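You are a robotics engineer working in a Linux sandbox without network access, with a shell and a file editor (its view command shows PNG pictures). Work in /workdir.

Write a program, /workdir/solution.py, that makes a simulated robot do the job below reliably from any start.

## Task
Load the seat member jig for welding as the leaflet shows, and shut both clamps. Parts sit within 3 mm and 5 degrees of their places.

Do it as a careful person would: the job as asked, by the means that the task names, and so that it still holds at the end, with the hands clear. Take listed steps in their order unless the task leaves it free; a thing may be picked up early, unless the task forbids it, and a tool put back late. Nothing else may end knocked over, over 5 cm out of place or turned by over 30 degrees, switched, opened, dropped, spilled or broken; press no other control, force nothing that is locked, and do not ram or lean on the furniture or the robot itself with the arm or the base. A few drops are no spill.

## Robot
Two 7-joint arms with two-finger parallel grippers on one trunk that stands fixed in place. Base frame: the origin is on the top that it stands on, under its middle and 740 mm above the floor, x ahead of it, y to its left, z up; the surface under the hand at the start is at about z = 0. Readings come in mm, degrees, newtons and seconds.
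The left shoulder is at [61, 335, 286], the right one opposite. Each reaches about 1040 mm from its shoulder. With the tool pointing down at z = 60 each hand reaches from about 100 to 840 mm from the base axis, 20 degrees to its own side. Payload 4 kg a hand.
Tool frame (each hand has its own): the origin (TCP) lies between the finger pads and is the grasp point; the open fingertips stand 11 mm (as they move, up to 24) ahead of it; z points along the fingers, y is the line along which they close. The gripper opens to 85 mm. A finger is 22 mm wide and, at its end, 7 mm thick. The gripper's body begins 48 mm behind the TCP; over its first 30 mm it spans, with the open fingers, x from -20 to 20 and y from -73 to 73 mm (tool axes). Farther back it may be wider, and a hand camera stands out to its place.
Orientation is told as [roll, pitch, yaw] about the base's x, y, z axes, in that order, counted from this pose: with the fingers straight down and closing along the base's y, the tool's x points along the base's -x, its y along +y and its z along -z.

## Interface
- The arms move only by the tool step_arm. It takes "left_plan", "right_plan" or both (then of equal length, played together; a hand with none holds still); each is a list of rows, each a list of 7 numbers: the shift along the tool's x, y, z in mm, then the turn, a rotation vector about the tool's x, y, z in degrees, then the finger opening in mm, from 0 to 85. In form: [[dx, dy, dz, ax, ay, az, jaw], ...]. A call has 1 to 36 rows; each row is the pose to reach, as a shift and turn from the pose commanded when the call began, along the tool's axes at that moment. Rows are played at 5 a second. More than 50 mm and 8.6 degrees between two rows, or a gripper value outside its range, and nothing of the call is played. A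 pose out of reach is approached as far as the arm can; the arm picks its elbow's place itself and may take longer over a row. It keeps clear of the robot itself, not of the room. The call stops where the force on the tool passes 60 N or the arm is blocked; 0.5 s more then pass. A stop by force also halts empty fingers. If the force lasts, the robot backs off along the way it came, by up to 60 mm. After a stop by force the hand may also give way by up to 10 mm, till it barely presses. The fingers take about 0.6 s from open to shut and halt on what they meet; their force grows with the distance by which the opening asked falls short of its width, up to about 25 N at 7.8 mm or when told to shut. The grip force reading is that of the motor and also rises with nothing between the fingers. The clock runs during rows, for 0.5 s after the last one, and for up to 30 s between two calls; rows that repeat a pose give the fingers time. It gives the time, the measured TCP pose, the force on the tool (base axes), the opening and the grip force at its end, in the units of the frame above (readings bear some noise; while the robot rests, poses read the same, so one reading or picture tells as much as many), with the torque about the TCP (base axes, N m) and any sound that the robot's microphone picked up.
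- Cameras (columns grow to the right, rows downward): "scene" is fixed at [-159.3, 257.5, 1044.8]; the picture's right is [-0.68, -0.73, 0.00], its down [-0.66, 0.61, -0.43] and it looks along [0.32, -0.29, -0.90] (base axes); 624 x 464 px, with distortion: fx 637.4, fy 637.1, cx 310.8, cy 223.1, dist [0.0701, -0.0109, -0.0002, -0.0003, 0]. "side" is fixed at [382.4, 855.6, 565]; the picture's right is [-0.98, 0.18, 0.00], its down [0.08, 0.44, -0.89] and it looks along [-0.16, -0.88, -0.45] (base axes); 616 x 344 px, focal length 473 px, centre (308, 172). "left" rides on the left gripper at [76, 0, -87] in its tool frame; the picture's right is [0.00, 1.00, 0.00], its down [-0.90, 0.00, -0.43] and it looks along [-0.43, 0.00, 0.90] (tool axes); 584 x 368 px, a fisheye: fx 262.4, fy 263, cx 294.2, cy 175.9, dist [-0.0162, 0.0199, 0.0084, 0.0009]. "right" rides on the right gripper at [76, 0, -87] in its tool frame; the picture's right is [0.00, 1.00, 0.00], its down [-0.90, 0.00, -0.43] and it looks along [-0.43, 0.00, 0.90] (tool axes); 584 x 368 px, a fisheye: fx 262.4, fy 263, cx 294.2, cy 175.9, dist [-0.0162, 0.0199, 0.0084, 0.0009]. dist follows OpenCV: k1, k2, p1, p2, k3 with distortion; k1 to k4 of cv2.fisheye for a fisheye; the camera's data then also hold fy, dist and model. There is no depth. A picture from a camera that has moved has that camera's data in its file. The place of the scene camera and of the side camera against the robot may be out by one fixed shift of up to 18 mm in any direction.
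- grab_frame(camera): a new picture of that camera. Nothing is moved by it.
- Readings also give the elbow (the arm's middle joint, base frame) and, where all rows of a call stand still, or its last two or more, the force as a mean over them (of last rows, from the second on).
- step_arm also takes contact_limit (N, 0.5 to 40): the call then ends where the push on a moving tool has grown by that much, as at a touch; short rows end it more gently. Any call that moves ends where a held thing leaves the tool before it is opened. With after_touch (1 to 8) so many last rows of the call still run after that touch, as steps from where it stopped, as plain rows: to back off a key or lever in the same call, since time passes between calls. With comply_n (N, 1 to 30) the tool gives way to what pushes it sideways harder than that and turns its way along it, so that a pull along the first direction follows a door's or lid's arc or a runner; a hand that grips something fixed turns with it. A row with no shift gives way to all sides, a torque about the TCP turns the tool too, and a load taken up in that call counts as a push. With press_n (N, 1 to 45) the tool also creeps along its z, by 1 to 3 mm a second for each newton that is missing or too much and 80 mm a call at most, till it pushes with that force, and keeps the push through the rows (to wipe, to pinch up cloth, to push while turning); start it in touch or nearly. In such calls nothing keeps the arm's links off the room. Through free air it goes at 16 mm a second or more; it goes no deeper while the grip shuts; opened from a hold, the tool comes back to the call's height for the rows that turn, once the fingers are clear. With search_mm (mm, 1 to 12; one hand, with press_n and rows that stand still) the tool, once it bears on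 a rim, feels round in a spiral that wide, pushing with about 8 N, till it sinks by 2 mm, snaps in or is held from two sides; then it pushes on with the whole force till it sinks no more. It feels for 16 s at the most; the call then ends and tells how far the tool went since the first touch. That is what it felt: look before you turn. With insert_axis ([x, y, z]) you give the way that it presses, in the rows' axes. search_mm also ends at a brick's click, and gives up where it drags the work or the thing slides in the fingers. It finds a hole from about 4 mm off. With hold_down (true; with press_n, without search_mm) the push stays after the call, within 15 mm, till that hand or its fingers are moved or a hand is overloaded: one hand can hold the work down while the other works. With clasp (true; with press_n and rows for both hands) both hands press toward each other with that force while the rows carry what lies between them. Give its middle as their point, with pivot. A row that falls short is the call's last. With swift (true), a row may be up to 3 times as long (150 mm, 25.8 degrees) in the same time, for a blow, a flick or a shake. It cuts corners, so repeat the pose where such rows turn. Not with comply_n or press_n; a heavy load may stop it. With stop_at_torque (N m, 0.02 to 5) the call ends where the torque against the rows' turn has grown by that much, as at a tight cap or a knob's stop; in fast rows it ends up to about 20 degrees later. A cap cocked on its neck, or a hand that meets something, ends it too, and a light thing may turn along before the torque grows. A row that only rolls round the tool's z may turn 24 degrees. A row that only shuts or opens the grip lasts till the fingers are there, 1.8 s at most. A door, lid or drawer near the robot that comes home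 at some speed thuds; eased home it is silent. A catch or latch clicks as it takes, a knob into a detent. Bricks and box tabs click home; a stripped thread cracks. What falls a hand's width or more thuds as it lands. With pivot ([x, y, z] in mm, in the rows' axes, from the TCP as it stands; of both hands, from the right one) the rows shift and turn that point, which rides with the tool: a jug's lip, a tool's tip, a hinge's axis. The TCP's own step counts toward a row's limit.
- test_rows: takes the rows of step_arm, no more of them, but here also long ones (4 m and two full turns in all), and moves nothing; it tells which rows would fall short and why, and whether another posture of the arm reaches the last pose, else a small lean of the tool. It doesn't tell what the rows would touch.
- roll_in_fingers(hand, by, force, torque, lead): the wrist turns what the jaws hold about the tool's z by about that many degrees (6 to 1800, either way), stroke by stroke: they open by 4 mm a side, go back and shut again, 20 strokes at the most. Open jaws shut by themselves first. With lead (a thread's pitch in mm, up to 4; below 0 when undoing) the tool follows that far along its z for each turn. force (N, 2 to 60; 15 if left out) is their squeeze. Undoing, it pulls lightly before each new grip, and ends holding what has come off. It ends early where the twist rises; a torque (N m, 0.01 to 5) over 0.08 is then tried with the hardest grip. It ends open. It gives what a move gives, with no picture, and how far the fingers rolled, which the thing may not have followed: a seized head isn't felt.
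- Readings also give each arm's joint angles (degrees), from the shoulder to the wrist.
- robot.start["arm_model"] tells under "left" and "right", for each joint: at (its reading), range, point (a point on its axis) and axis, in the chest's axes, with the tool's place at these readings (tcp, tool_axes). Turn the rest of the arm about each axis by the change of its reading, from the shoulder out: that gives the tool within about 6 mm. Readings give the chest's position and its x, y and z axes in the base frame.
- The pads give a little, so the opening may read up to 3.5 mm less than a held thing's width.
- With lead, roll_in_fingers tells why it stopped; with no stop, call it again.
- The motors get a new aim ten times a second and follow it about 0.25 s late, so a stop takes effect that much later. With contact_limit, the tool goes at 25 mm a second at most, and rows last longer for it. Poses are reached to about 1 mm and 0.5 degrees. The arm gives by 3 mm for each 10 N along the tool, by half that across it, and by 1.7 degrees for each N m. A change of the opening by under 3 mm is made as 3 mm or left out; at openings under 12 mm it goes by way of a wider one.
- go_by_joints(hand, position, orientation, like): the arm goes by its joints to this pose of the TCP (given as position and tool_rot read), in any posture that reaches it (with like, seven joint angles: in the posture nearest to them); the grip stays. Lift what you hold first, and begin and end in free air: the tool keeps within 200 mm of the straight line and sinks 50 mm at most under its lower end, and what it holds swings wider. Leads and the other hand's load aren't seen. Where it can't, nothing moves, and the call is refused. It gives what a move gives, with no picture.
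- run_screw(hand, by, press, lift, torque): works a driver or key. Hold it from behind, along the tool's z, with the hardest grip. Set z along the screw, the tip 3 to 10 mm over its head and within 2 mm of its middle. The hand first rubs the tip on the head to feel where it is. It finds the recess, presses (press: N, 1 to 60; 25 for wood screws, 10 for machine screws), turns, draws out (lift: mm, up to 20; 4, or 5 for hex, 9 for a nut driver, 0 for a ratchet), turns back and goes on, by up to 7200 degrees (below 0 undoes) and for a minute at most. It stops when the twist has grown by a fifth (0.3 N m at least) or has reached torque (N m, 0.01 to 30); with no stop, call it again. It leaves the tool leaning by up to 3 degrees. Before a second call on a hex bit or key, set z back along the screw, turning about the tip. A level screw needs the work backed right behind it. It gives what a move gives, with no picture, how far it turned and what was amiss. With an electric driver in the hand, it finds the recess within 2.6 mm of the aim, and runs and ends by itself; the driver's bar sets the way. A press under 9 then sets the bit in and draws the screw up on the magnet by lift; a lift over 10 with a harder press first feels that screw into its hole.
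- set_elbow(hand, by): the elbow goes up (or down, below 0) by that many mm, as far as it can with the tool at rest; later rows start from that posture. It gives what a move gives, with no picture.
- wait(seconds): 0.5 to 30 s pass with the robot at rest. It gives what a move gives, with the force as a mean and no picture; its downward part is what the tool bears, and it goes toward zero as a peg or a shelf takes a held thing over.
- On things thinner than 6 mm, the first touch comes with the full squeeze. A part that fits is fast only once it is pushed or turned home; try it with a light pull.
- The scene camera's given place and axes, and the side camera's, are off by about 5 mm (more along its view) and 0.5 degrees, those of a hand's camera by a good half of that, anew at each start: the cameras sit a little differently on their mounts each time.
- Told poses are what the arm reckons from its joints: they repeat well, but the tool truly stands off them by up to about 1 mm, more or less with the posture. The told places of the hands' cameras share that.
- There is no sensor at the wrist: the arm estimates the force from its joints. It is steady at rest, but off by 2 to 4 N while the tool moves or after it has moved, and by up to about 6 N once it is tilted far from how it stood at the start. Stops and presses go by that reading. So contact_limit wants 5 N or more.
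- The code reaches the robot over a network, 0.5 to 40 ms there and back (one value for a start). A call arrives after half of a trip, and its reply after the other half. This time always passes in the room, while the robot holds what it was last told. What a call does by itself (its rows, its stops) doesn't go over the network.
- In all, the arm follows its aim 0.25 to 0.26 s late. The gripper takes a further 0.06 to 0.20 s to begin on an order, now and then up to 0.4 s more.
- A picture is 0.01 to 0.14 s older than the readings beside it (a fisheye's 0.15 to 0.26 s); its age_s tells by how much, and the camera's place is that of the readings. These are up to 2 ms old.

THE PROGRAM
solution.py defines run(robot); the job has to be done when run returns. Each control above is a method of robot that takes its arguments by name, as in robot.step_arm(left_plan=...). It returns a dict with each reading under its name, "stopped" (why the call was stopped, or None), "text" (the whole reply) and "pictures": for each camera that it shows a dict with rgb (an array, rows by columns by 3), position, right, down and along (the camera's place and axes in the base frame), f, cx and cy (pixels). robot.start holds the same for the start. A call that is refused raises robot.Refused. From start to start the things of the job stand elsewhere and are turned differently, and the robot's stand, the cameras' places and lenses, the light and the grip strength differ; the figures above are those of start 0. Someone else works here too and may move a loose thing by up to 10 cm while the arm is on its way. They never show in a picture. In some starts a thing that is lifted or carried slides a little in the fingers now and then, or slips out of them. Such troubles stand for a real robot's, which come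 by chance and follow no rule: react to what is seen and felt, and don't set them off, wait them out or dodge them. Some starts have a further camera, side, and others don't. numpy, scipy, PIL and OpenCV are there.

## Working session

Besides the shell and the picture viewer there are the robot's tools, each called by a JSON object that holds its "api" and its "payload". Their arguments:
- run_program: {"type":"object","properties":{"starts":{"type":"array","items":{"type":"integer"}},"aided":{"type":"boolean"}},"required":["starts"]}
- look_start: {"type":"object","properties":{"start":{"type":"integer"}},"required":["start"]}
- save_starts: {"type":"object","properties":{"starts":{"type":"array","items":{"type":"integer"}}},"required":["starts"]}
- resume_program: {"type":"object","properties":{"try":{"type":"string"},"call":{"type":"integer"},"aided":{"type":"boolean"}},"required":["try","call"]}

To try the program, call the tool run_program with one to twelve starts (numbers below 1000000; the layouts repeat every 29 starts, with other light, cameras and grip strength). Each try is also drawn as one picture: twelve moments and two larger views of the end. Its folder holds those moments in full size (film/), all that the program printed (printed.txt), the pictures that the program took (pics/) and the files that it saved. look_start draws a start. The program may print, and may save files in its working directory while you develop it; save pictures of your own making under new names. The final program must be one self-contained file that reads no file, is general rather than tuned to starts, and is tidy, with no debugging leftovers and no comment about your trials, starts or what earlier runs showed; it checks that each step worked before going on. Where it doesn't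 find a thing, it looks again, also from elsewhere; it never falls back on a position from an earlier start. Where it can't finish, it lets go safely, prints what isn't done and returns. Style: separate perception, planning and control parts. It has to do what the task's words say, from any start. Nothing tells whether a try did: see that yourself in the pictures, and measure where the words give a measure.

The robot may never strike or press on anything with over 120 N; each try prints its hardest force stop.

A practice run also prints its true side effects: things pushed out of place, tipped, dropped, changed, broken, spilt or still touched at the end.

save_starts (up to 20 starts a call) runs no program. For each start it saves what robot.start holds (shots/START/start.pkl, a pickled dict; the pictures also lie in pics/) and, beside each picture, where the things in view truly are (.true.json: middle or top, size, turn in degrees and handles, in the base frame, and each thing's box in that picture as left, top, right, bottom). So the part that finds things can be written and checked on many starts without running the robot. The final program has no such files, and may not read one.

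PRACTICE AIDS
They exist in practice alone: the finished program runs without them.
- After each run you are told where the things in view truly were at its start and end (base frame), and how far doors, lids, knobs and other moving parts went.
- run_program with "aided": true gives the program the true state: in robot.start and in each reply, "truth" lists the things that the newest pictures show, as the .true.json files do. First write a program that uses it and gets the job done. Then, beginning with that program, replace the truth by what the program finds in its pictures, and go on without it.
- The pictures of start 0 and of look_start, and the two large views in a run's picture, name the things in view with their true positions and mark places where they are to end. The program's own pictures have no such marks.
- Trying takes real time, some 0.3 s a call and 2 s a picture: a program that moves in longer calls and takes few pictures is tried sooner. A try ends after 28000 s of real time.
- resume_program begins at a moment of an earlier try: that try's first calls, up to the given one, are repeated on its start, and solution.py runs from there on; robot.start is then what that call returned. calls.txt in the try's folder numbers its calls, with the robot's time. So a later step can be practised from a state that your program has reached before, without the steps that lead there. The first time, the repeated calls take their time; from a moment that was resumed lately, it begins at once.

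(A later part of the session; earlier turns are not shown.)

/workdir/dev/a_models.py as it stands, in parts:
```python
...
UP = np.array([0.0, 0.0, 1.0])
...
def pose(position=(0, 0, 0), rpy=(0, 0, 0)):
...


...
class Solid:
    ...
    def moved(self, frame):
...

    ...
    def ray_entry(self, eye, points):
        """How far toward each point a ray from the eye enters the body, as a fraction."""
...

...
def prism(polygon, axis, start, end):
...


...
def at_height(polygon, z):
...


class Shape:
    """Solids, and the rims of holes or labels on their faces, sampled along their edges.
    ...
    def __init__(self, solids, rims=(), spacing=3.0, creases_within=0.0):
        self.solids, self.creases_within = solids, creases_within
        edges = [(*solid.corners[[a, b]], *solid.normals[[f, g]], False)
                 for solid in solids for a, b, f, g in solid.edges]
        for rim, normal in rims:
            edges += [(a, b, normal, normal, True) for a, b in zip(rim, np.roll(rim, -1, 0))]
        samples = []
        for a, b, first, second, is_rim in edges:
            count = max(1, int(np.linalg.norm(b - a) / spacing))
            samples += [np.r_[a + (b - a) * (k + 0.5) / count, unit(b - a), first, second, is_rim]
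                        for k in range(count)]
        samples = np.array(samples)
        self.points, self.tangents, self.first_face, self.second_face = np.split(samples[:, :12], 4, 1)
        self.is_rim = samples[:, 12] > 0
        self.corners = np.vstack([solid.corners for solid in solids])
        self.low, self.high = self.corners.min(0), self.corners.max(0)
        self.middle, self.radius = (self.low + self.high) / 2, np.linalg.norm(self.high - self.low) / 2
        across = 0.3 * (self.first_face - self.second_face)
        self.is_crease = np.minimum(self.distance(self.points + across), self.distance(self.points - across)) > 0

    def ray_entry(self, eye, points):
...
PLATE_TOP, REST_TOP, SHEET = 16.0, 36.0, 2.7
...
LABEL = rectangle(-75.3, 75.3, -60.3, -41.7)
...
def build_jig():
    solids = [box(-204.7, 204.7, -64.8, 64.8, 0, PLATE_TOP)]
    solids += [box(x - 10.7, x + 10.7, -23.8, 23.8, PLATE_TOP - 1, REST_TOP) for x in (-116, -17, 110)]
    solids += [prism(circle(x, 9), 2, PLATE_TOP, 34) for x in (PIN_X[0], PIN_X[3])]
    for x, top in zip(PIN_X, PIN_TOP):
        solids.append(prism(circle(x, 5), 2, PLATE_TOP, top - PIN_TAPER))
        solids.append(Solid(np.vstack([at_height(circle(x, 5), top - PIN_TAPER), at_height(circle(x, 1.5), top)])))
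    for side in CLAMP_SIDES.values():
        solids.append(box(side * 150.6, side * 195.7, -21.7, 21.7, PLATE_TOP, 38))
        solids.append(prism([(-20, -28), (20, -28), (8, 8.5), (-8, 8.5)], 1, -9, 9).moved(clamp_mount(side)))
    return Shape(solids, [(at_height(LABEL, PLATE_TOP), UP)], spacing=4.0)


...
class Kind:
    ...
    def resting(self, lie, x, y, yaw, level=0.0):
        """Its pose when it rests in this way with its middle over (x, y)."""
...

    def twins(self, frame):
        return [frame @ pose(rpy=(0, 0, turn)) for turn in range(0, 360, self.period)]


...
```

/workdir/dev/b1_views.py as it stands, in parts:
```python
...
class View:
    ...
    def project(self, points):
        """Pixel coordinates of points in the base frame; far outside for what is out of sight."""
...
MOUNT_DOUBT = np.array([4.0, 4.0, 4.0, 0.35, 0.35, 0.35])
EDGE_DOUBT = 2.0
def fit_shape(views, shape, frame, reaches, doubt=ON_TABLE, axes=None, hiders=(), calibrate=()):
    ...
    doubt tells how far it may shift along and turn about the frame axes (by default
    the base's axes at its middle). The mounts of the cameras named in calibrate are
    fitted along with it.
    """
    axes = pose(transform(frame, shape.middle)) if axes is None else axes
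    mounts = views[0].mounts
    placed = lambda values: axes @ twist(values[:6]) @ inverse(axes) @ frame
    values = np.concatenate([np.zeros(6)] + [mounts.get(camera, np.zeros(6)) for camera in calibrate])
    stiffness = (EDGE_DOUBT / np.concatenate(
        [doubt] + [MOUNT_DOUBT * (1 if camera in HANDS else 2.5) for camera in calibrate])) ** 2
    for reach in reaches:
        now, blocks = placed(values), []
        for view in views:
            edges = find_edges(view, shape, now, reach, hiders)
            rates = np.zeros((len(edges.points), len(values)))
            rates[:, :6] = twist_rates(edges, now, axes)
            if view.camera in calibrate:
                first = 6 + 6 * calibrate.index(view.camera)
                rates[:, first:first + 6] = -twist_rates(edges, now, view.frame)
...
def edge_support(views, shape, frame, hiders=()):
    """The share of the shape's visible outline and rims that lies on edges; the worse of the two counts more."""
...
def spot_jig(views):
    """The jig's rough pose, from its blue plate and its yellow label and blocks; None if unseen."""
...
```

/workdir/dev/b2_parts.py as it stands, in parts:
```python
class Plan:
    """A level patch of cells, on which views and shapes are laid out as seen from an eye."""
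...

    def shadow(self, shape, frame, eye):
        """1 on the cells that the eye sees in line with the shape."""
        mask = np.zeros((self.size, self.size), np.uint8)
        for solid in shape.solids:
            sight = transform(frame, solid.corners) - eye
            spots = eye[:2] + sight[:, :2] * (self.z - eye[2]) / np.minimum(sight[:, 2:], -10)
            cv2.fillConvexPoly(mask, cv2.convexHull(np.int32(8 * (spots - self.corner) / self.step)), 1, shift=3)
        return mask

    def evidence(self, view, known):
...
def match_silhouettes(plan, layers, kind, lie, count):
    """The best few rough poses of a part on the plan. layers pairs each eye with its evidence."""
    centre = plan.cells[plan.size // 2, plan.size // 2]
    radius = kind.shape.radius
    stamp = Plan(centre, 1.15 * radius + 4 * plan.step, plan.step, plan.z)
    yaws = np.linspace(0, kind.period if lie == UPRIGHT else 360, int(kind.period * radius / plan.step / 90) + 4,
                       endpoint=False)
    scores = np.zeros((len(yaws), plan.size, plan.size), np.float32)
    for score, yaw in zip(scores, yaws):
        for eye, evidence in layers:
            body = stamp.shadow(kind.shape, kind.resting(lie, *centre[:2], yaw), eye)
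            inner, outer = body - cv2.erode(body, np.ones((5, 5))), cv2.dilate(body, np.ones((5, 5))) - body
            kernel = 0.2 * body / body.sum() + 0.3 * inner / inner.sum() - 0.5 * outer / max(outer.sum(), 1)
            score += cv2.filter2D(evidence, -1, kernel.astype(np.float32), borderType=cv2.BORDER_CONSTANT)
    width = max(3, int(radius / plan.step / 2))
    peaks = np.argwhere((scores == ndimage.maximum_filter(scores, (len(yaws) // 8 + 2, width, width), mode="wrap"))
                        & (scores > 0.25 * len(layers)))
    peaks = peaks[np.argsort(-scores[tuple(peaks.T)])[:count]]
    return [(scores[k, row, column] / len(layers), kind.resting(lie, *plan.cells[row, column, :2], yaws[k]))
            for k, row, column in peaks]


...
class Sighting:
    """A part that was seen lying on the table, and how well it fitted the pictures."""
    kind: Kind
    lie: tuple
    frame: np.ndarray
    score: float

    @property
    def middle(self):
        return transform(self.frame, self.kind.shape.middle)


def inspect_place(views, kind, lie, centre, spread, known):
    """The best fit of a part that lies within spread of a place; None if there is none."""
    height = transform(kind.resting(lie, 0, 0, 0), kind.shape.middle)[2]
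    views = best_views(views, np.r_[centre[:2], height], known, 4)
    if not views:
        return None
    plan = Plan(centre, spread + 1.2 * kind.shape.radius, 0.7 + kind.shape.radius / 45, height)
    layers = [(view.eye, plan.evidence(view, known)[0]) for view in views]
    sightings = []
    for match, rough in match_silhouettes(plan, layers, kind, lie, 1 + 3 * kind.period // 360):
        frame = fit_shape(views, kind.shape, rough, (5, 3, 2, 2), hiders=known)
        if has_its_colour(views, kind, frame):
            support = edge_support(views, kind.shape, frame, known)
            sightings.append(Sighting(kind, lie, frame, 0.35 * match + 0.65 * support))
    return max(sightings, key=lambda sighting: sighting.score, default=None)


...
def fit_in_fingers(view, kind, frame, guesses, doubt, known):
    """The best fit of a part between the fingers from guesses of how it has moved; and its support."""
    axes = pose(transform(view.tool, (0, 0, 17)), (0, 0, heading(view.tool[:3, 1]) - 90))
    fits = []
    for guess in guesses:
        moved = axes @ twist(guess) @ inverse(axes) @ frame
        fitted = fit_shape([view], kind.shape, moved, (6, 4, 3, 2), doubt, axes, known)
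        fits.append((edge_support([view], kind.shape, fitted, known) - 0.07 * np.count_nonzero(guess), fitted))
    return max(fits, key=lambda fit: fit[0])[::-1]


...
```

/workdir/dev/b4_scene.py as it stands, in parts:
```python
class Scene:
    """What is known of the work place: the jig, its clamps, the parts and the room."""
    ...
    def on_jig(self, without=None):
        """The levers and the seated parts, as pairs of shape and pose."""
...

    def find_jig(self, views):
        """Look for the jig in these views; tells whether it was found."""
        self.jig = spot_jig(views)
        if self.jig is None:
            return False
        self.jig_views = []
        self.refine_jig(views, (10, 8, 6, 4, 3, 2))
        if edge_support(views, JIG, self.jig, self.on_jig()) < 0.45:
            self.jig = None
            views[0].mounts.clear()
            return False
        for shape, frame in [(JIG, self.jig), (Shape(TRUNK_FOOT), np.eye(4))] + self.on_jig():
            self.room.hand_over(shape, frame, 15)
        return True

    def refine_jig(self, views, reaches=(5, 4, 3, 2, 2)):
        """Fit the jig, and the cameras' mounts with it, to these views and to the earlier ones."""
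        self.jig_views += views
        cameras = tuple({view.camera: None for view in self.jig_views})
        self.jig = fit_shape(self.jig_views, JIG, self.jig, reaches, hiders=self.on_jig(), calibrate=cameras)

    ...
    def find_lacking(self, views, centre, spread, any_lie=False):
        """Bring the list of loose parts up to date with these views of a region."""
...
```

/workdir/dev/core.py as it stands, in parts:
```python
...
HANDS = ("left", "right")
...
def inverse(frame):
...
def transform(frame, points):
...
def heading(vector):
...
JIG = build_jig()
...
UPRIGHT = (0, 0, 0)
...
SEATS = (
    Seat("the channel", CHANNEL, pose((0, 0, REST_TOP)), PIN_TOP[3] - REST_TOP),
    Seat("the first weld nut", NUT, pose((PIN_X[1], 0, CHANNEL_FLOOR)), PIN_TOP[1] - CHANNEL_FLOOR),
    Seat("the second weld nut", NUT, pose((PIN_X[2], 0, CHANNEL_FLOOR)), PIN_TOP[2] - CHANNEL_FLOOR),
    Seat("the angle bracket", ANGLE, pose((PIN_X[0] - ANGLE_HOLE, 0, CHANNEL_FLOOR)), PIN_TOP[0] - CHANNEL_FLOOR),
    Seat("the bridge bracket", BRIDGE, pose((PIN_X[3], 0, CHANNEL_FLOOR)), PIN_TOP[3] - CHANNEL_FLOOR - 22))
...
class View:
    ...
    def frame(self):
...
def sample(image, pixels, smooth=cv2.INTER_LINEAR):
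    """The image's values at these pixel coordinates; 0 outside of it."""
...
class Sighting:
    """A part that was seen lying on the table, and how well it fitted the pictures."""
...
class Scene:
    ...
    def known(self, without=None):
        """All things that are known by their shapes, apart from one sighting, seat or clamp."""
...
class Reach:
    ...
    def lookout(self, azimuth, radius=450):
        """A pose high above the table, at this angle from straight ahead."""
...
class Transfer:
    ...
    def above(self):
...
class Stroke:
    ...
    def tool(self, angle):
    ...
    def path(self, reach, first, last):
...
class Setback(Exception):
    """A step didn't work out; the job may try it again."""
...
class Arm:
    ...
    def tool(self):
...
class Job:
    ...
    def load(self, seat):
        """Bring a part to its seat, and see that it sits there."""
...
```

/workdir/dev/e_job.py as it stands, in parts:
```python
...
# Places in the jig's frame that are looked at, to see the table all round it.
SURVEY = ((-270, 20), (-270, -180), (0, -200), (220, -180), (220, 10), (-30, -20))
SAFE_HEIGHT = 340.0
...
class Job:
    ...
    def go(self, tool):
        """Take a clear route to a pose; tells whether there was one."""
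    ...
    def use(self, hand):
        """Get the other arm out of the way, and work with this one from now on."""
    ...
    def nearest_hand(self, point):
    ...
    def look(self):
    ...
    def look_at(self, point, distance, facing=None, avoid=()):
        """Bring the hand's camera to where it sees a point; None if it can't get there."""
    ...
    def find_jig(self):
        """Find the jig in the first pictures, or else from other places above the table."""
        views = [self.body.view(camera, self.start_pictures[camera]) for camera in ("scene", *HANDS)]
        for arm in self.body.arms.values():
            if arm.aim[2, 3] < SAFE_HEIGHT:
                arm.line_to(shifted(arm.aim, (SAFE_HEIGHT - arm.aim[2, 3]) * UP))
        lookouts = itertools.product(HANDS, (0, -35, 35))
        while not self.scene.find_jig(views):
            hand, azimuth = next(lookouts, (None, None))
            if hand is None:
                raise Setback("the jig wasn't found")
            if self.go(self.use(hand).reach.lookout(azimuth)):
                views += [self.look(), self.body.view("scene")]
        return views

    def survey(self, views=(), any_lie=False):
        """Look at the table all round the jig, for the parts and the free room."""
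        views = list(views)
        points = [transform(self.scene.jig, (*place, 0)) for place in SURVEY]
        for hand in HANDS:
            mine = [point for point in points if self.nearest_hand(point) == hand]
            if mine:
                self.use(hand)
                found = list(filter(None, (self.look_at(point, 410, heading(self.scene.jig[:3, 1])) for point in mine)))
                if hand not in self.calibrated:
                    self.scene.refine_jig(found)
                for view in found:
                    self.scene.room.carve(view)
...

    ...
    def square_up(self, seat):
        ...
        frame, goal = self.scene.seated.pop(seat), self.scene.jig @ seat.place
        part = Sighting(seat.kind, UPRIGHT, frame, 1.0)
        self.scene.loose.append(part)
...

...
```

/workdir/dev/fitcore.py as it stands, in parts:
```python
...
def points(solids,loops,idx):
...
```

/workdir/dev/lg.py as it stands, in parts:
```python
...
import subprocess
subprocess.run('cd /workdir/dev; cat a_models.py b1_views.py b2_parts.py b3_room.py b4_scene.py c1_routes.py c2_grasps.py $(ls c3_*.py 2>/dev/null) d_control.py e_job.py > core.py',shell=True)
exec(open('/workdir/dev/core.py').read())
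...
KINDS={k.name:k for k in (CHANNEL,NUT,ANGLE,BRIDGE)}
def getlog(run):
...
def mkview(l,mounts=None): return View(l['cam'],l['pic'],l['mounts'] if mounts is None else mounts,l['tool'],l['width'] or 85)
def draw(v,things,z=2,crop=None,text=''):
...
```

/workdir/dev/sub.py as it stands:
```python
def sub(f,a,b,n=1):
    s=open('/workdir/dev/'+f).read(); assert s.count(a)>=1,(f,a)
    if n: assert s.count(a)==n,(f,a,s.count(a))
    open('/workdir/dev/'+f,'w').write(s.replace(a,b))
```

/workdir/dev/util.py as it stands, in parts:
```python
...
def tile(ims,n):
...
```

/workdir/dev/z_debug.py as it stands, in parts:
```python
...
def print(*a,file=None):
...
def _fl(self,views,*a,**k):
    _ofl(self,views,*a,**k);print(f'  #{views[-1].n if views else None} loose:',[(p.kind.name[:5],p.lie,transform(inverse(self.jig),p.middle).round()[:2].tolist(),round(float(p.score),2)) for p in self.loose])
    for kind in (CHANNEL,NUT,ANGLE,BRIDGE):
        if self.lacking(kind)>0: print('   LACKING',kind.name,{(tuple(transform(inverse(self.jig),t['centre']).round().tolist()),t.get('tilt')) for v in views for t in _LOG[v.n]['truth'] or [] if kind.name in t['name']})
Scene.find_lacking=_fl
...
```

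{"api": "resume_program", "payload": {"try": "015_start30", "call": 164, "aided": true}}

```text
start 30: the program ran to its end; ended at 248 s after 1 calls; force stops 0; side effects: wj bridge is still touched; picture: runs/016_start30/film.png
truly, at the start (base frame, mm): pressed channel middle [490.0, 244.0, 8.0], turned 60.0 degrees; dark angle bracket middle [270.0, 93.0, 21.0], turned 174.0 degrees; gold bridge bracket middle [697.0, 468.0, 13.0], turned 46.0 degrees; large weld nut middle [415.0, 9.0, 5.0], turned 65.0 degrees; large weld nut middle [320.0, 181.0, 5.0], turned -169.0 degrees; red hold-down clamp middle [287.0, 265.0, 74.0], turned to 95.0 degrees (shut 0.0, open 95.0); leaflet middle [348.0, 621.0, 133.0], turned 47.0 degrees; red scrap tray middle [145.0, 11.0, 14.0], turned 45.0 degrees; copper crown middle [194.0, -110.0, 11.0], turned 45.0 degrees; yellow hold-down clamp middle [583.0, 561.0, 75.0], turned to 95.0 degrees (shut 0.0, open 95.0); burnt pin middle [100.0, -196.0, 35.0], turned 45.0 degrees
truly, at the end (base frame, mm): pressed channel middle [435.0, 414.0, 44.0], turned 45.0 degrees; dark angle bracket middle [269.0, 152.0, 21.0], turned 175.0 degrees; gold bridge bracket middle [498.0, 484.0, 94.0], turned 89.0 degrees; large weld nut middle [452.0, 418.0, 43.0], turned -145.0 degrees; large weld nut middle [394.0, 388.0, 48.0], turned -137.0 degrees; yellow hold-down clamp middle [583.0, 561.0, 75.0], turned to 95.0 degrees (shut 0.0, open 95.0); leaflet middle [348.0, 621.0, 133.0], turned 47.0 degrees; red hold-down clamp middle [287.0, 265.0, 74.0], turned to 95.0 degrees (shut 0.0, open 95.0)
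truly, parts that move: red hold-down clamp turns from 0 (shut) to 95 (open) degrees: 95 at the start, 95 to 95 on the way, 95 at the end; yellow hold-down clamp turns from 0 (shut) to 95 (open) degrees: 95 at the start, 95 to 95 on the way, 95 at the end
t: 246.1
left_position: [497.7, 484.0, 107.9]
left_tool_rot: [0.7, -0.2, 179.4]
left_ft_force: [2.4, -10.5, 2.8]
left_wrist_torque: [-0.37, 0.05, 0.01]
left_gripper_width: 48.0
left_grasp_force: 37.8
left_joint angles: [-18.9, 34.3, 1.7, 99.0, -2.2, 47.1, 22.4]
left_elbow: [283.1, 412.0, 633.2]
right_position: [173.3, -640.1, 380.3]
right_tool_rot: [0.2, 0.0, 110.1]
right_ft_force: [0.2, 0.1, -0.9]
right_wrist_torque: [-0.09, 0.1, -0.02]
right_gripper_width: 85.1
right_grasp_force: 0.1
right_joint angles: [-1.6, 1.9, 72.0, 92.4, -1.6, 87.0, 3.7]
right_elbow: [79.1, -340.0, 705.9]
left joints allow a turn about the tool's z of: [210.0, -250.0]
chest position: [-0.0, 0.0, 285.8]
chest axes: [[1.0, 0.0, 0.0], [0.0, 1.0, 0.0], [0.0, 0.0, 1.0]]
t: 247.6
left_position: [497.6, 484.1, 108.0]
left_tool_rot: [0.8, -0.2, 179.4]
left_ft_force: [2.4, -10.3, 2.5]
left_mean force: [2.37, -10.27, 2.56]
left_wrist_torque: [-0.36, 0.07, 0.0]
left_gripper_width: 48.0
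left_grasp_force: 37.6
left_joint angles: [-18.9, 34.3, 1.7, 99.0, -2.2, 47.1, 22.4]
left_elbow: [283.1, 412.0, 633.2]
right_position: [173.2, -640.2, 380.3]
right_tool_rot: [0.2, 0.0, 110.1]
right_ft_force: [0.2, 0.1, -1.0]
right_mean force: [0.23, 0.11, -0.96]
right_wrist_torque: [-0.08, 0.07, 0.0]
right_gripper_width: 85.1
right_grasp_force: 0.0
right_joint angles: [-1.6, 1.9, 72.0, 92.4, -1.6, 87.0, 3.7]
right_elbow: [79.1, -340.0, 705.9]
chest position: [-0.0, 0.0, 285.8]
chest axes: [[1.0, 0.0, 0.0], [0.0, 1.0, 0.0], [0.0, 0.0, 1.0]]
```

```bash
cd /workdir && python - <<'E'
import sys;sys.path.insert(0,'/workdir/dev')
from sub import sub
sub('e_job.py','''        """Find the jig in the first pictures, or else from other places above the table."""
        views = [self.body.view(camera, self.start_pictures[camera]) for camera in ("scene", *HANDS)]
''','''        """Spot the jig in the first pictures, or else from other places, and measure it from above."""
        views = [self.body.view(camera, self.start_pictures[camera]) for camera in ("scene", *HANDS)]
''')
sub('e_job.py','''        lookouts = itertools.product(HANDS, (0, -35, 35))
        while not self.scene.find_jig(views):
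            hand, azimuth = next(lookouts, (None, None))
            if hand is None:
                raise Setback("the jig wasn't found")
            if self.go(self.use(hand).reach.lookout(azimuth)):
                views += [self.look(), self.body.view("scene")]
        return views
''','''        for hand, azimuth in itertools.product(HANDS, (0, -35, 35, 0)):
            rough = spot_jig(views)
            if rough is not None:
                self.use(self.nearest_hand(rough[:3, 3]))
                view = self.look_at(rough[:3, 3], 410, heading(rough[:3, 1]), [view.eye for view in views[3:]])
                if view is not None:
                    views.append(view)
                    if self.scene.find_jig(view):
                        return [view for view in views if view.camera in HANDS]
            if self.go(self.use(hand).reach.lookout(azimuth)):
                views += [self.look(), self.body.view("scene")]
        raise Setback("the jig wasn't found")
''')
sub('b4_scene.py','''    def find_jig(self, views):
        """Look for the jig in these views; tells whether it was found."""
        self.jig = spot_jig(views)
        if self.jig is None:
            return False
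        self.jig_views = []
        self.refine_jig(views, (10, 8, 6, 4, 3, 2))
        if edge_support(views, JIG, self.jig, self.on_jig()) < 0.45:
            self.jig = None
            views[0].mounts.clear()
            return False
''','''    def find_jig(self, view):
        """Measure the jig in a hand's view from above; tells whether it was found."""
        self.jig = spot_jig([view])
        if self.jig is None:
            return False
        self.jig_views = []
        self.refine_jig([view], (8, 6, 4, 3, 2, 2))
        if edge_support([view], JIG, self.jig, self.on_jig()) < 0.55:
            self.jig = None
            view.mounts.clear()
            return False
''')
sub('b1_views.py','''    stiffness = (EDGE_DOUBT / np.concatenate(
        [doubt] + [MOUNT_DOUBT * (1 if camera in HANDS else 2.5) for camera in calibrate])) ** 2
''','''    stiffness = (EDGE_DOUBT / np.concatenate([doubt] + [MOUNT_DOUBT] * len(calibrate))) ** 2
''')
sub('e_job.py','''                if hand not in self.calibrated:
                    self.scene.refine_jig(found)
''','''                if hand not in self.calibrated:
                    self.scene.refine_jig(found, (8, 6, 4, 3, 2, 2))
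''')
sub('e_job.py','((-270, 20), (-270, -180), (0, -200), (220, -180), (220, 10), (-30, -20))','((-270, 20), (-270, -180), (0, -200), (220, -180), (220, 10))')
E
cat > dev/t28.py <<'E'
import sys;sys.path.insert(0,'dev')
from lg import *
for r in sorted(glob.glob('runs/01[345]_*')):
    L=getlog(r[5:]);J=L[-1]['jig'];true=[t for l in L for t in l['truth'] or [] if 'clamp' in t['name'] and t.get('now',95)>90]
    c=np.mean([[t for t in true if k in t['name']][0]['centre'] for k in ('red','yellow')],0)
    S=[n for n,l in enumerate(L[:16]) if 'look_at' in l['tag']]
    n=min(S,key=lambda n:np.linalg.norm(mkview(L[n]).project(c)-(294,176)))
    m={};sc=Scene();v=mkview(L[n],m);ok=sc.find_jig(v)
    r0=spot_jig([mkview(l,{}) for l in L[:3]])
    s=f"{r[5:]} rough {(r0[:2,3]-c[:2]).round()} {ok} "+(f"{(sc.jig[:2,3]-c[:2]).round(1)} {edge_support([v],JIG,sc.jig,sc.on_jig()):.2f}" if ok else '')
    if ok and len(sys.argv)>1:
        V=[mkview(l,m) for l in L[1:3]]
        for h in HANDS:
            A=[mkview(l,m) for l in L[:16] if l['cam']==h and 'survey' in l['tag'] and 'search' not in l['tag'] and 'look_at' in l['tag']];B=[mkview(l,m) for l in L[:16] if l['cam']==h and 'calibrate' in l['tag']]
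            if A: sc.refine_jig(A,(8,6,4,3,2,2))
            if B: sc.refine_jig(B,(8,5,4,3,2,2))
            V+=A+B
        sc.find_lacking(V,transform(sc.jig,(-40,-80,0)),500)
        s+=f" {(sc.jig[:2,3]-c[:2]).round(1)} {[round(float(p.score),2) for p in sc.loose]}"
    print(s,flush=True)
E
python dev/t28.py 1
```

```text
013_start1 rough [-5. -3.] True [ 1.9 -1.7] 0.87 [0.5 0.6] [0.7, 0.76, 0.63, 0.67, 0.65]
013_start10 rough [  5. -10.] True [1.3 0.4] 0.78 [ 0.5 -0.7] [0.69, 0.7, 0.72, 0.67, 0.69]
013_start11 rough [-5.  7.] True [2.1 2.1] 0.87 [-0.5  1.4] [0.59, 0.72, 0.75, 0.79, 0.76]
013_start12 rough [ 0. -0.] True [-0.9 -4.1] 0.81 [-0.3 -0.1] [0.69, 0.75, 0.74, 0.75, 0.67]
013_start14 rough [ 5. -0.] True [5.  2.2] 0.74 [0.6 0.3] [0.67, 0.63, 0.55, 0.53]
013_start15 rough [ 0. -3.] True [ 0.2 -0.1] 0.83 [0.3 0.4] [0.78, 0.65, 0.74, 0.74, 0.61]
013_start16 rough [-5. -0.] True [1.1 1.8] 0.73 [ 0.1 -0.5] [0.77, 0.69, 0.69, 0.6, 0.57]
013_start17 rough [0. 2.] True [2.4 0.2] 0.85 [-0.3  0.4] [0.61, 0.67, 0.76, 0.63, 0.6]
013_start18 rough [-5. -3.] True [ 0.4 -1.5] 0.77 [-1.5 -0.4] [0.65, 0.6, 0.64, 0.57, 0.55]
013_start2 rough [-5. -3.] True [ 0.9 -2.3] 0.85 [ 0.5 -0.1] [0.63, 0.7, 0.71, 0.65, 0.74]
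013_start4 rough [0. 4.] True [ 4.4 -1.1] 0.81 [-0.5 -0. ] [0.74, 0.67, 0.71, 0.69, 0.72]
013_start7 rough [0. 2.] True [-4.4  3. ] 0.87 [-0.6  1. ] [0.63, 0.78, 0.71, 0.68, 0.72]
014_start0 rough [ 0. -0.] True [-0.  -0.7] 0.76 [ 0.5 -0.4] [0.7, 0.56, 0.56, 0.61, 0.53]
014_start19 rough [ 0. -6.] True [ 2.2 -1.7] 0.75 [-0.3 -0.8] [0.66, 0.76, 0.67, 0.71, 0.71]
014_start2 rough [-5. -3.] True [ 0.5 -2.3] 0.86 [0.5 0. ] [0.62, 0.69, 0.71, 0.68, 0.71]
014_start20 rough [0. 2.] True [ 3.3 -1.2] 0.84 [0.1 0.9] [0.62, 0.69, 0.75, 0.71, 0.7]
014_start21 rough [ 0. -6.] True [ 2.4 -0.6] 0.80 [ 0.7 -0.4] [0.61, 0.68, 0.74, 0.7, 0.65]
014_start22 rough [0. 2.] True [ 1.6 -1.5] 0.82 [-0.   0.8] [0.72, 0.57, 0.68, 0.62, 0.57]
014_start23 rough [ 0. -3.] True [3.7 4. ] 0.82 [-0.4  0.9] [0.67, 0.75, 0.62, 0.61, 0.63]
014_start24 rough [0. 4.] True [-0.9  0.9] 0.72 [-0.6  0.1] [0.68, 0.62, 0.74, 0.68, 0.68]
014_start25 rough [ 0. -3.] True [-0.9  0.5] 0.85 [0.7 0.8] [0.62, 0.77, 0.66, 0.63, 0.71]
014_start26 rough [5. 2.] True [ 0.2 -1.5] 0.83 [0.  0.1] [0.8, 0.74, 0.68, 0.63, 0.68]
014_start27 rough [-5.  2.] True [-0.8  2. ] 0.76 [-0.2  0.8] [0.65, 0.68, 0.79, 0.57, 0.59]
014_start28 rough [ 0. -6.] True [ 3.  -1.5] 0.80 [ 0.3 -0.9] [0.73, 0.68, 0.7, 0.65, 0.68]
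015_start30 rough [-5. -3.] True [ 0.3 -1.5] 0.85 [0.8 0.9] [0.68, 0.67, 0.64, 0.65, 0.61]
015_start33 rough [-25.   4.] True [-2.   3.3] 0.81 [ 0.6 -0.2] [0.62, 0.72, 0.65, 0.64, 0.62]
015_start34 rough [-5. -3.] True [0.5 2.9] 0.84 [-0.  1.] [0.67, 0.7, 0.61, 0.65, 0.66]
015_start37 rough [ 0. -6.] True [-3.5  0.4] 0.79 [-0.1 -0.7] [0.69, 0.68, 0.7, 0.7, 0.71]
015_start38 rough [-5. -3.] True [ 5.8 -0.8] 0.83 [1.2 0.5] [0.57, 0.68, 0.63, 0.59, 0.65]
015_start39 rough [ 0. -6.] True [7.2 3.3] 0.74 [ 0.6 -0.5] [0.65, 0.65, 0.69, 0.67, 0.63]
015_start41 rough [ 0. -6.] True [ 0.4 -0.1] 0.71 [-0.  -0.7] [0.75, 0.76, 0.72, 0.72, 0.7]
015_start44 rough [-5. -3.] True [ 0.7 -1.2] 0.84 [-0.4  0.4] [0.77, 0.81, 0.81, 0.76, 0.68]
015_start45 rough [5. 4.] True [-0.   0.4] 0.80 [0.1 0. ] [0.7, 0.76, 0.78, 0.71, 0.69]
015_start47 rough [ 0. -3.] False 
015_start48 rough [ 0. -6.] True [-2.9  3.1] 0.81 [ 0.3 -0.8] [0.68, 0.6, 0.63, 0.67, 0.64]
015_start52 rough [-10.  -3.] True [ 0.9 -1.1] 0.86 [-1.5  1. ] [0.6, 0.75, 0.68, 0.63, 0.64]
```

```bash
cd /workdir && head -3 runs/013_start14/debug.txt | cut -c1-300; python - <<'E'
import sys;sys.path.insert(0,'dev')
from lg import *
L=getlog('015_start47');print([(n,l['tag']) for n,l in enumerate(L[:16])])
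E
```

```text
  unreachable survey/look_at/go right [  99. -100.  323.    0.    0.  180.]
  unreachable survey/look_at/go right [  99. -100.  323.    0.    0.  180.]
  unreachable survey/look_at/go right [ 119. -320.  323.    0.    0.  180.]
[(0, '_do/find_jig'), (1, '_do/find_jig'), (2, '_do/find_jig'), (3, '_do/survey/<genexpr>/look_at'), (4, '_do/survey/<genexpr>/look_at'), (5, '_do/survey/<genexpr>/look_at'), (6, '_do/survey/<genexpr>/look_at'), (7, '_do/survey/<genexpr>/look_at'), (8, '_do/survey/<genexpr>/look_at'), (9, '_do/survey/calibrate'), (10, '_do/survey/calibrate'), (11, '_do/survey/calibrate'), (12, '_do/drop/take'), (13, '_do/drop/take'), (14, '_do/look_round/look_at'), (15, '_do/look_round/look_at')]
```

```bash
cd /workdir && grep loose runs/013_start14/debug.txt | head -3 | cut -c1-300; sed -i "s/if 'look_at' in l\['tag'\]\]$/if 'survey' in l['tag'] and 'look_at' in l['tag']]/" dev/t28.py; cat > dev/cases.py <<'E'
import sys;sys.path.insert(0,'/workdir/dev')
from lg import *
def cases(pattern='runs/015_*'):
    for r in sorted(glob.glob('/workdir/'+pattern)):
        L=pickle.load(open(r+'/log.pkl','rb'))
        for n,l in enumerate(L):
            if 'case' in l:
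                c=l['case']
                for k in c['views']:
                    if L[k]['pic']['rgb'].ndim<3: L[k]['pic']['rgb']=cv2.imdecode(L[k]['pic']['rgb'],1)
                sc=Scene();sc.jig=l['jig'];sc.loose=[Sighting(KINDS[k],UPRIGHT,f,1) for k,f in l['loose']];sc.seated={st:l['seated'][st.name] for st in SEATS if st.name in l['seated']}
                yield f"{r.split('start')[-1]}:{n}",KINDS[c['kind']],c,[mkview(L[k],l['mounts']) for k in c['views']],sc
if __name__=='__main__':
    ims=[]
    for name,kind,c,V,sc in cases():
        p=transform(inverse(sc.jig),c['true']['centre'])
        if abs(p[1])>100 and c['true']['tilt'] in (0,90,180): continue
        ims+=[draw(v,[],2,(np.array(c['true']['centre']),100,90),f"{name} {c['true']['tilt']}") for v in V[2:5]]
    cv2.imwrite('pics/a.png',tile(ims,9))
E
python dev/cases.py
```

```text
  #14 loose: [('chann', (0, 0, 0), [37.0, -165.0], 0.68), ('angle', (0, 0, 0), [-282.0, -58.0], 0.66), ('weld ', (0, 0, 0), [-223.0, -203.0], 0.61), ('weld ', (0, 0, 0), [-279.0, -197.0], 0.57)]
  #32 loose: []
  #34 loose: []
```

View /workdir/pics/a.png

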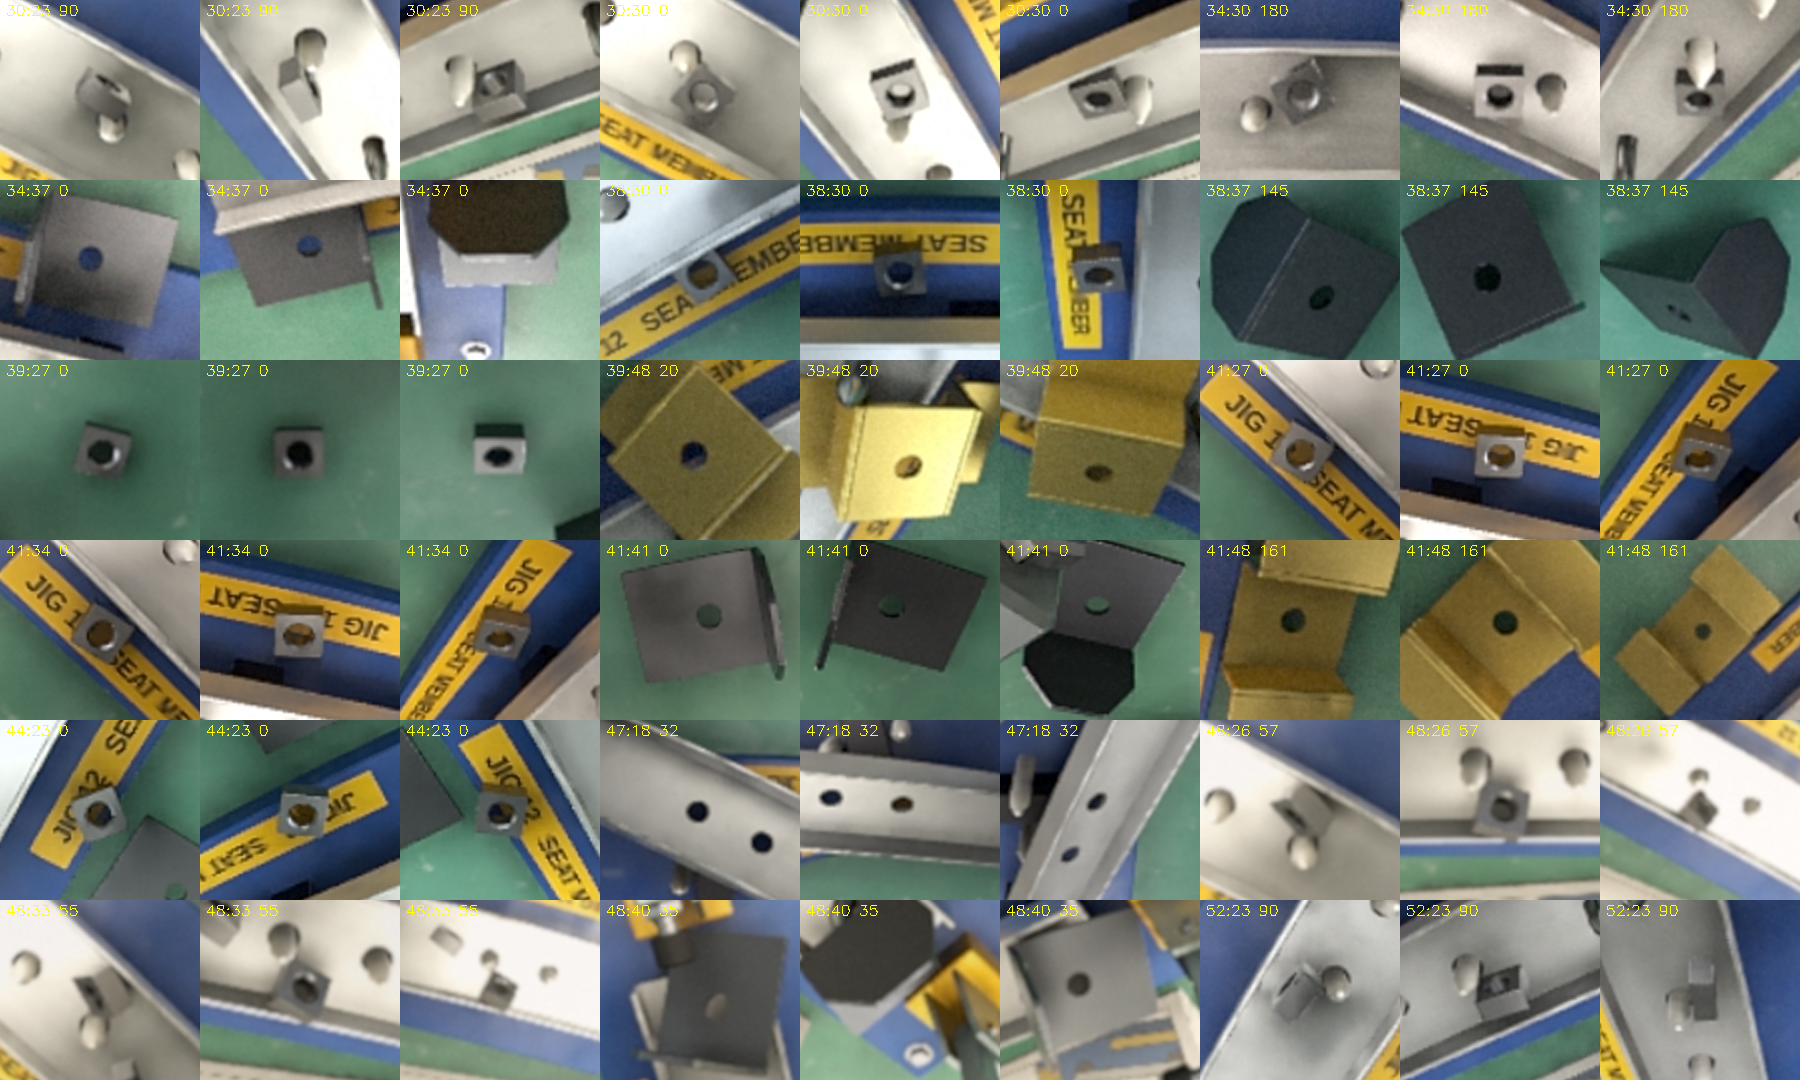

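```bash
cd /workdir && python - <<'E'
import sys;sys.path.insert(0,'dev')
from cases import *
ims=[]
for name,kind,c,V,sc in cases():
    if name in('34:30','30:30','38:23','39:34','39:27','52:23'):
        ims+=[draw(v,[],7,(np.array(c['true']['centre']),150,140),f"{name} {c['true']['tilt']}") for v in V[2:5]]
    if name=='34:30': print(c['true'])
L=getlog('014_start24')
for n in (25,26,27):
    l=L[n];t=[t for t in l['truth'] if 'nut' in t['name']];t=min(t,key=lambda t:np.linalg.norm(t['centre']-l['tool'][:3,3]));ims.append(draw(mkview(l),[],5,(np.array(t['centre']),150,140),l['tag'][-20:]))
cv2.imwrite('pics/a.png',tile(ims,6))
E
```

```text
{'name': 'large weld nut', 'centre': [442.0, 435.0, 43.0], 'size': [19.0, 19.0, 10.0], 'yaw': -16.0, 'tilt': 180, 'foot_top_z': [39.0, 48.0]}
```

View /workdir/pics/a.png

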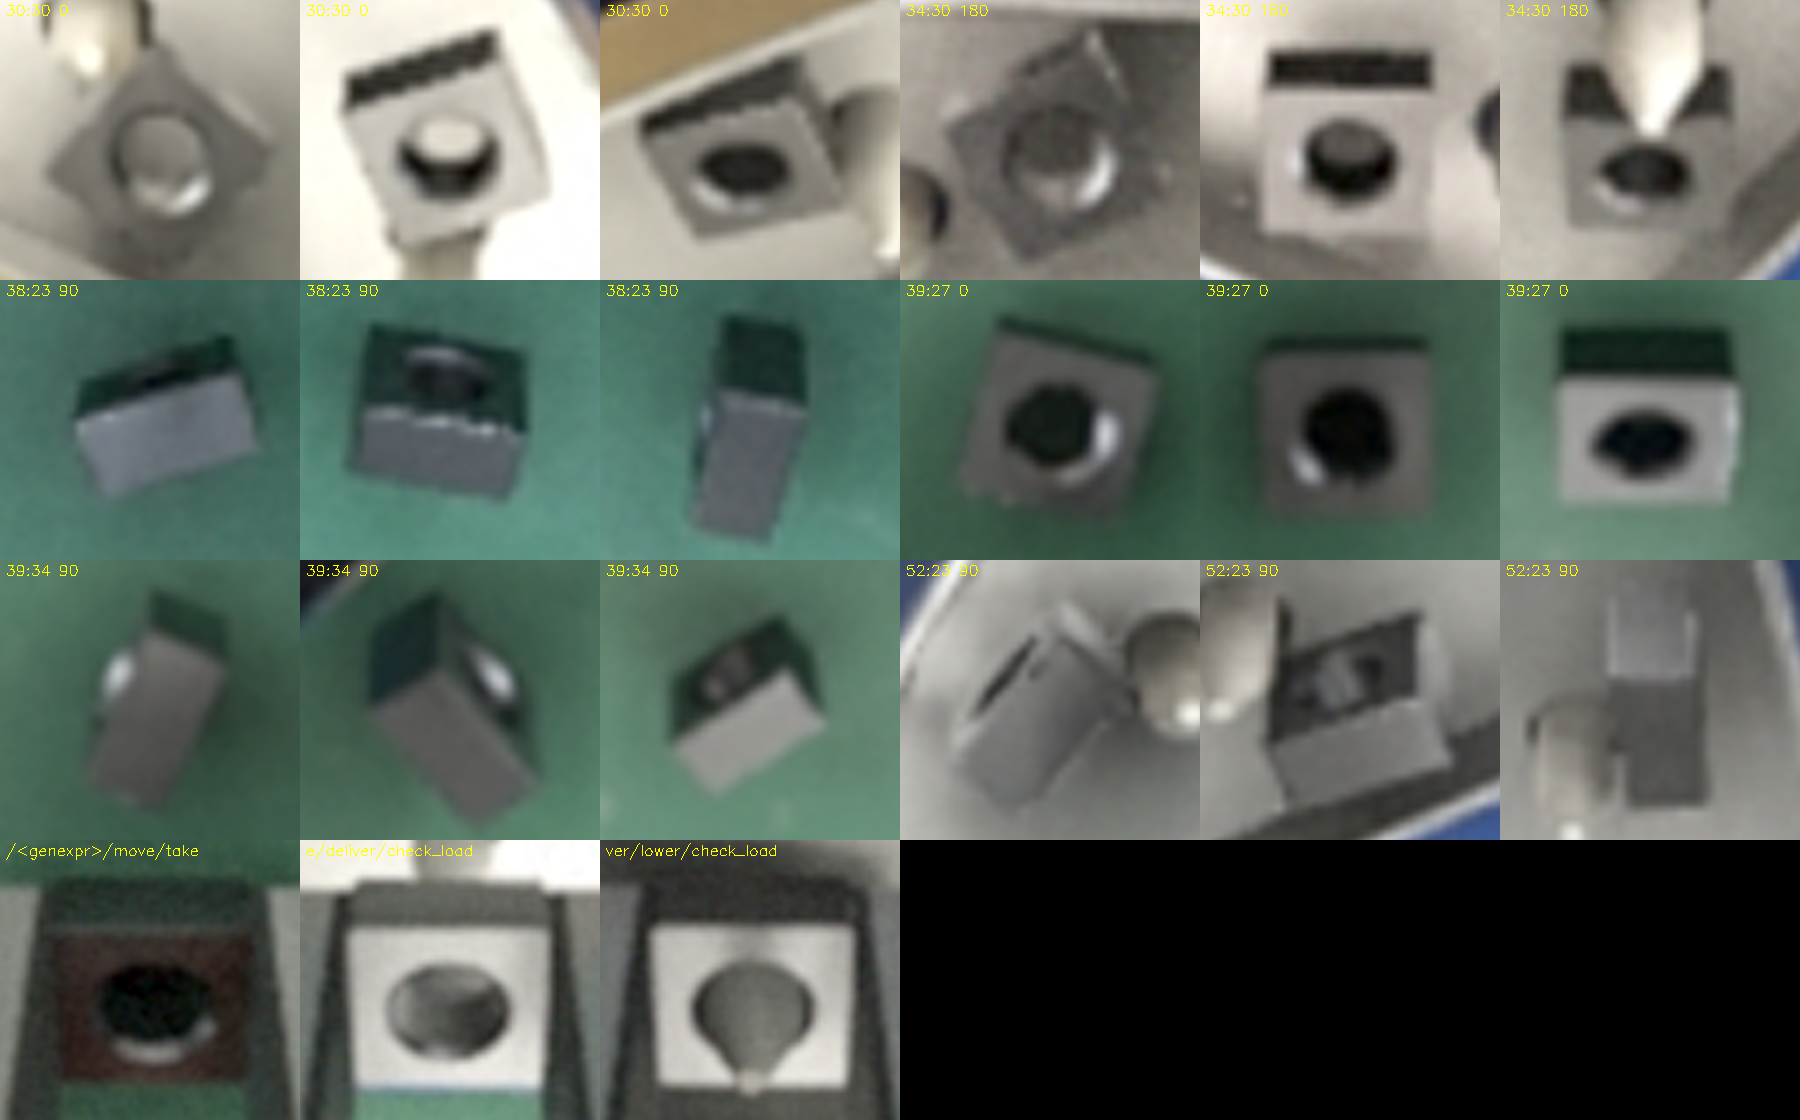

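```bash
cd /workdir && python - <<'E'
import sys;sys.path.insert(0,'/workdir/dev')
from sub import sub
sub('b2_parts.py','''    def shadow(self, shape, frame, eye):
        """1 on the cells that the eye sees in line with the shape."""
        mask = np.zeros((self.size, self.size), np.uint8)
        for solid in shape.solids:
            sight = transform(frame, solid.corners) - eye
            spots = eye[:2] + sight[:, :2] * (self.z - eye[2]) / np.minimum(sight[:, 2:], -10)
            cv2.fillConvexPoly(mask, cv2.convexHull(np.int32(8 * (spots - self.corner) / self.step)), 1, shift=3)
        return mask
''','''    def locate(self, points, eye):
        """Column and row of the cells that the eye sees in line with these points."""
        sight = points - eye
        return (eye[:2] + sight[..., :2] * (self.z - eye[2]) / np.minimum(sight[..., 2:], -10) - self.corner) / self.step

    def shadow(self, shape, frame, eye):
        """1 on the cells that the eye sees in line with the shape."""
        mask = np.zeros((self.size, self.size), np.uint8)
        spots = np.int32(8 * self.locate(transform(frame, shape.corners), eye))
        for corners in np.split(spots, shape.starts):
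            cv2.fillConvexPoly(mask, cv2.convexHull(corners), 1, shift=3)
        return mask

    def faces(self, known, eye):
        """For each cell, a number for the known face that the eye sees in line with it; 0 for the table."""
        far = eye + 3 * (self.cells - eye)
        nearest, faces = np.full(far.shape[:2], np.inf), np.zeros(far.shape[:2], np.float32)
        solids = [solid.moved(frame) for shape, frame in known for solid in shape.solids]
        for number, solid in enumerate(solids, 1):
            left, top, width, height = cv2.boundingRect(np.int32(self.locate(solid.corners, eye)))
            patch = np.s_[max(top, 0):max(top + height + 1, 0), max(left, 0):max(left + width + 1, 0)]
            entry = solid.ray_entry(eye, far[patch].reshape(-1, 3)).reshape(far[patch].shape[:2])
            nearer = entry < nearest[patch]
            hits = eye + entry[nearer, None] * (far[patch][nearer] - eye)
            nearest[patch][nearer] = entry[nearer]
            faces[patch][nearer] = 100 * number + np.argmax(hits @ solid.normals.T - solid.offsets, 1)
        return faces

    def strangeness(self, view, known):
        """1 where the view shows neither the table nor the usual colour of a known face, -1 where it does."""
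        pixels, faces = view.project(self.cells), self.faces(known, view.eye)
        colours = np.log(sample(cv2.GaussianBlur(view.rgb, (0, 0), 0.8), pixels) + 20)
        shades = colours.mean(2)
        tints = colours - shades[..., None]
        usable, bare = sample(view.usable, pixels), sample(view.bare, pixels)
        result = np.where(faces == 0, 1 - 2 * bare, -bare)
        inner = (cv2.dilate(faces, np.ones((3, 3))) == cv2.erode(faces, np.ones((3, 3)))) & (usable > 0.5)
        for face in np.unique(faces[inner & (faces > 0)]):
            cells = inner & (faces == face)
            if cells.sum() * self.step ** 2 > 600:
                tint = np.median(tints[cells], 0)
                unlike = np.hypot(np.linalg.norm(tints[cells] - tint, axis=1) / (0.12 + 0.3 * np.linalg.norm(tint)),
                                  (shades[cells] - np.median(shades[cells])) / (0.18 + np.linalg.norm(tint)))
                result[cells] = np.clip(2 * (unlike - 1), -1, 1)
        return result * usable
''')
sub('a_models.py','''        self.corners = np.vstack([solid.corners for solid in solids])
''','''        self.corners = np.vstack([solid.corners for solid in solids])
        self.starts = np.cumsum([len(solid.corners) for solid in solids])[:-1]
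''')
sub('a_models.py','''    return Shape(solids, [(at_height(LABEL, PLATE_TOP), UP)], spacing=4.0)''',
'''    solids.append(prism(LABEL, 2, PLATE_TOP - 1, PLATE_TOP + 0.01))
    return Shape(solids, [(at_height(LABEL, PLATE_TOP), UP)], spacing=4.0)''')
sub('b2_parts.py','''    """The best few rough poses of a part on the plan. layers pairs each eye with its evidence."""
    centre = plan.cells[plan.size // 2, plan.size // 2]
''','''    """The best few rough poses of a part with its middle on the plan. layers pairs each eye with its evidence."""
    centre = plan.cells[plan.size // 2, plan.size // 2]
    posed = lambda point, yaw: kind.resting(lie, *point[:2], yaw, plan.z - kind.height(lie))
''')
sub('b2_parts.py','kind.resting(lie, *centre[:2], yaw), eye)','posed(centre, yaw), eye)')
sub('b2_parts.py','''    return [(scores[k, row, column] / len(layers), kind.resting(lie, *plan.cells[row, column, :2], yaws[k]))
            for k, row, column in peaks]''','''    return [(scores[k, row, column] / len(layers), posed(plan.cells[row, column], yaws[k])) for k, row, column in peaks]''')
sub('b2_parts.py','''    for score, yaw in zip(scores, yaws):
        for eye, evidence in layers:
            body = stamp.shadow(kind.shape, posed(centre, yaw), eye)
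''','''    for score, frame in zip(scores, (posed(centre, yaw) for yaw in yaws)):
        for eye, evidence in layers:
            body = stamp.shadow(kind.shape, frame, eye)
''')
sub('a_models.py','''    def twins(self, frame):''','''    def height(self, lie):
        """How high its middle is when it rests in this way."""
        return transform(self.resting(lie, 0, 0, 0), self.shape.middle)[2]

    def twins(self, frame):''')
sub('b2_parts.py','''    height = transform(kind.resting(lie, 0, 0, 0), kind.shape.middle)[2]
''','''    height = kind.height(lie)
''')
sub('b2_parts.py','''    """A part that was seen lying on the table, and how well it fitted the pictures."""
    kind: Kind
    lie: tuple
''','''    """A part that was seen lying about, and how well it fitted the pictures."""
    kind: Kind
''')
sub('b2_parts.py','Sighting(kind, lie, frame,','Sighting(kind, frame,')
sub('e_job.py','Sighting(seat.kind, UPRIGHT, frame, 1.0)','Sighting(seat.kind, frame, 1.0)')
sub('lg.py','Sighting(KINDS[k],UPRIGHT,f,1)','Sighting(KINDS[k],f,1)')
sub('cases.py','Sighting(KINDS[k],UPRIGHT,f,1)','Sighting(KINDS[k],f,1)')
sub('z_debug.py','p.kind.name[:5],p.lie,','p.kind.name[:5],round(np.degrees(np.arccos(np.clip(p.frame[2,2],-1,1)))),')
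sub('z_debug.py','.round()[:2].tolist()','.round().tolist()')
sub('b2_parts.py','''    axes = pose(transform(view.tool, (0, 0, 17)), (0, 0, heading(view.tool[:3, 1]) - 90))
''','''    closing = view.tool[:3, 1]
    axes = pose(transform(view.tool, (0, 0, 17)), (np.degrees(np.arcsin(closing[2])), 0, heading(closing) - 90))
''')
E
cat > dev/t29.py <<'E'
import sys;sys.path.insert(0,'dev')
from cases import *
ims=[]
for name,kind,c,V,sc in cases():
    if name not in sys.argv[1:]: continue
    pl=Plan(c['spot'],130,1.2,PLATE_TOP)
    for v in V[1:5]:
        t=time.time();e=pl.strangeness(v,sc.known());print(round(time.time()-t,2),end=' ')
        ims+=[np.uint8(sample(v.rgb,v.project(pl.cells))[:,:,::-1]),cv2.cvtColor(np.uint8(127+127*e),cv2.COLOR_GRAY2BGR)]
cv2.imwrite('pics/a.png',tile(ims,8))
E
python dev/t29.py 30:23 34:30 38:30 39:48 47:18 48:40 52:23
```

```text
0.04 0.04 0.04 0.04 0.04 0.04 0.04 0.04 0.04 0.04 0.04 0.04 0.02 0.02 0.02 0.02 0.02 0.02 0.02 0.02 0.02 0.02 0.02 0.02 0.04 0.04 0.04 0.04 
```

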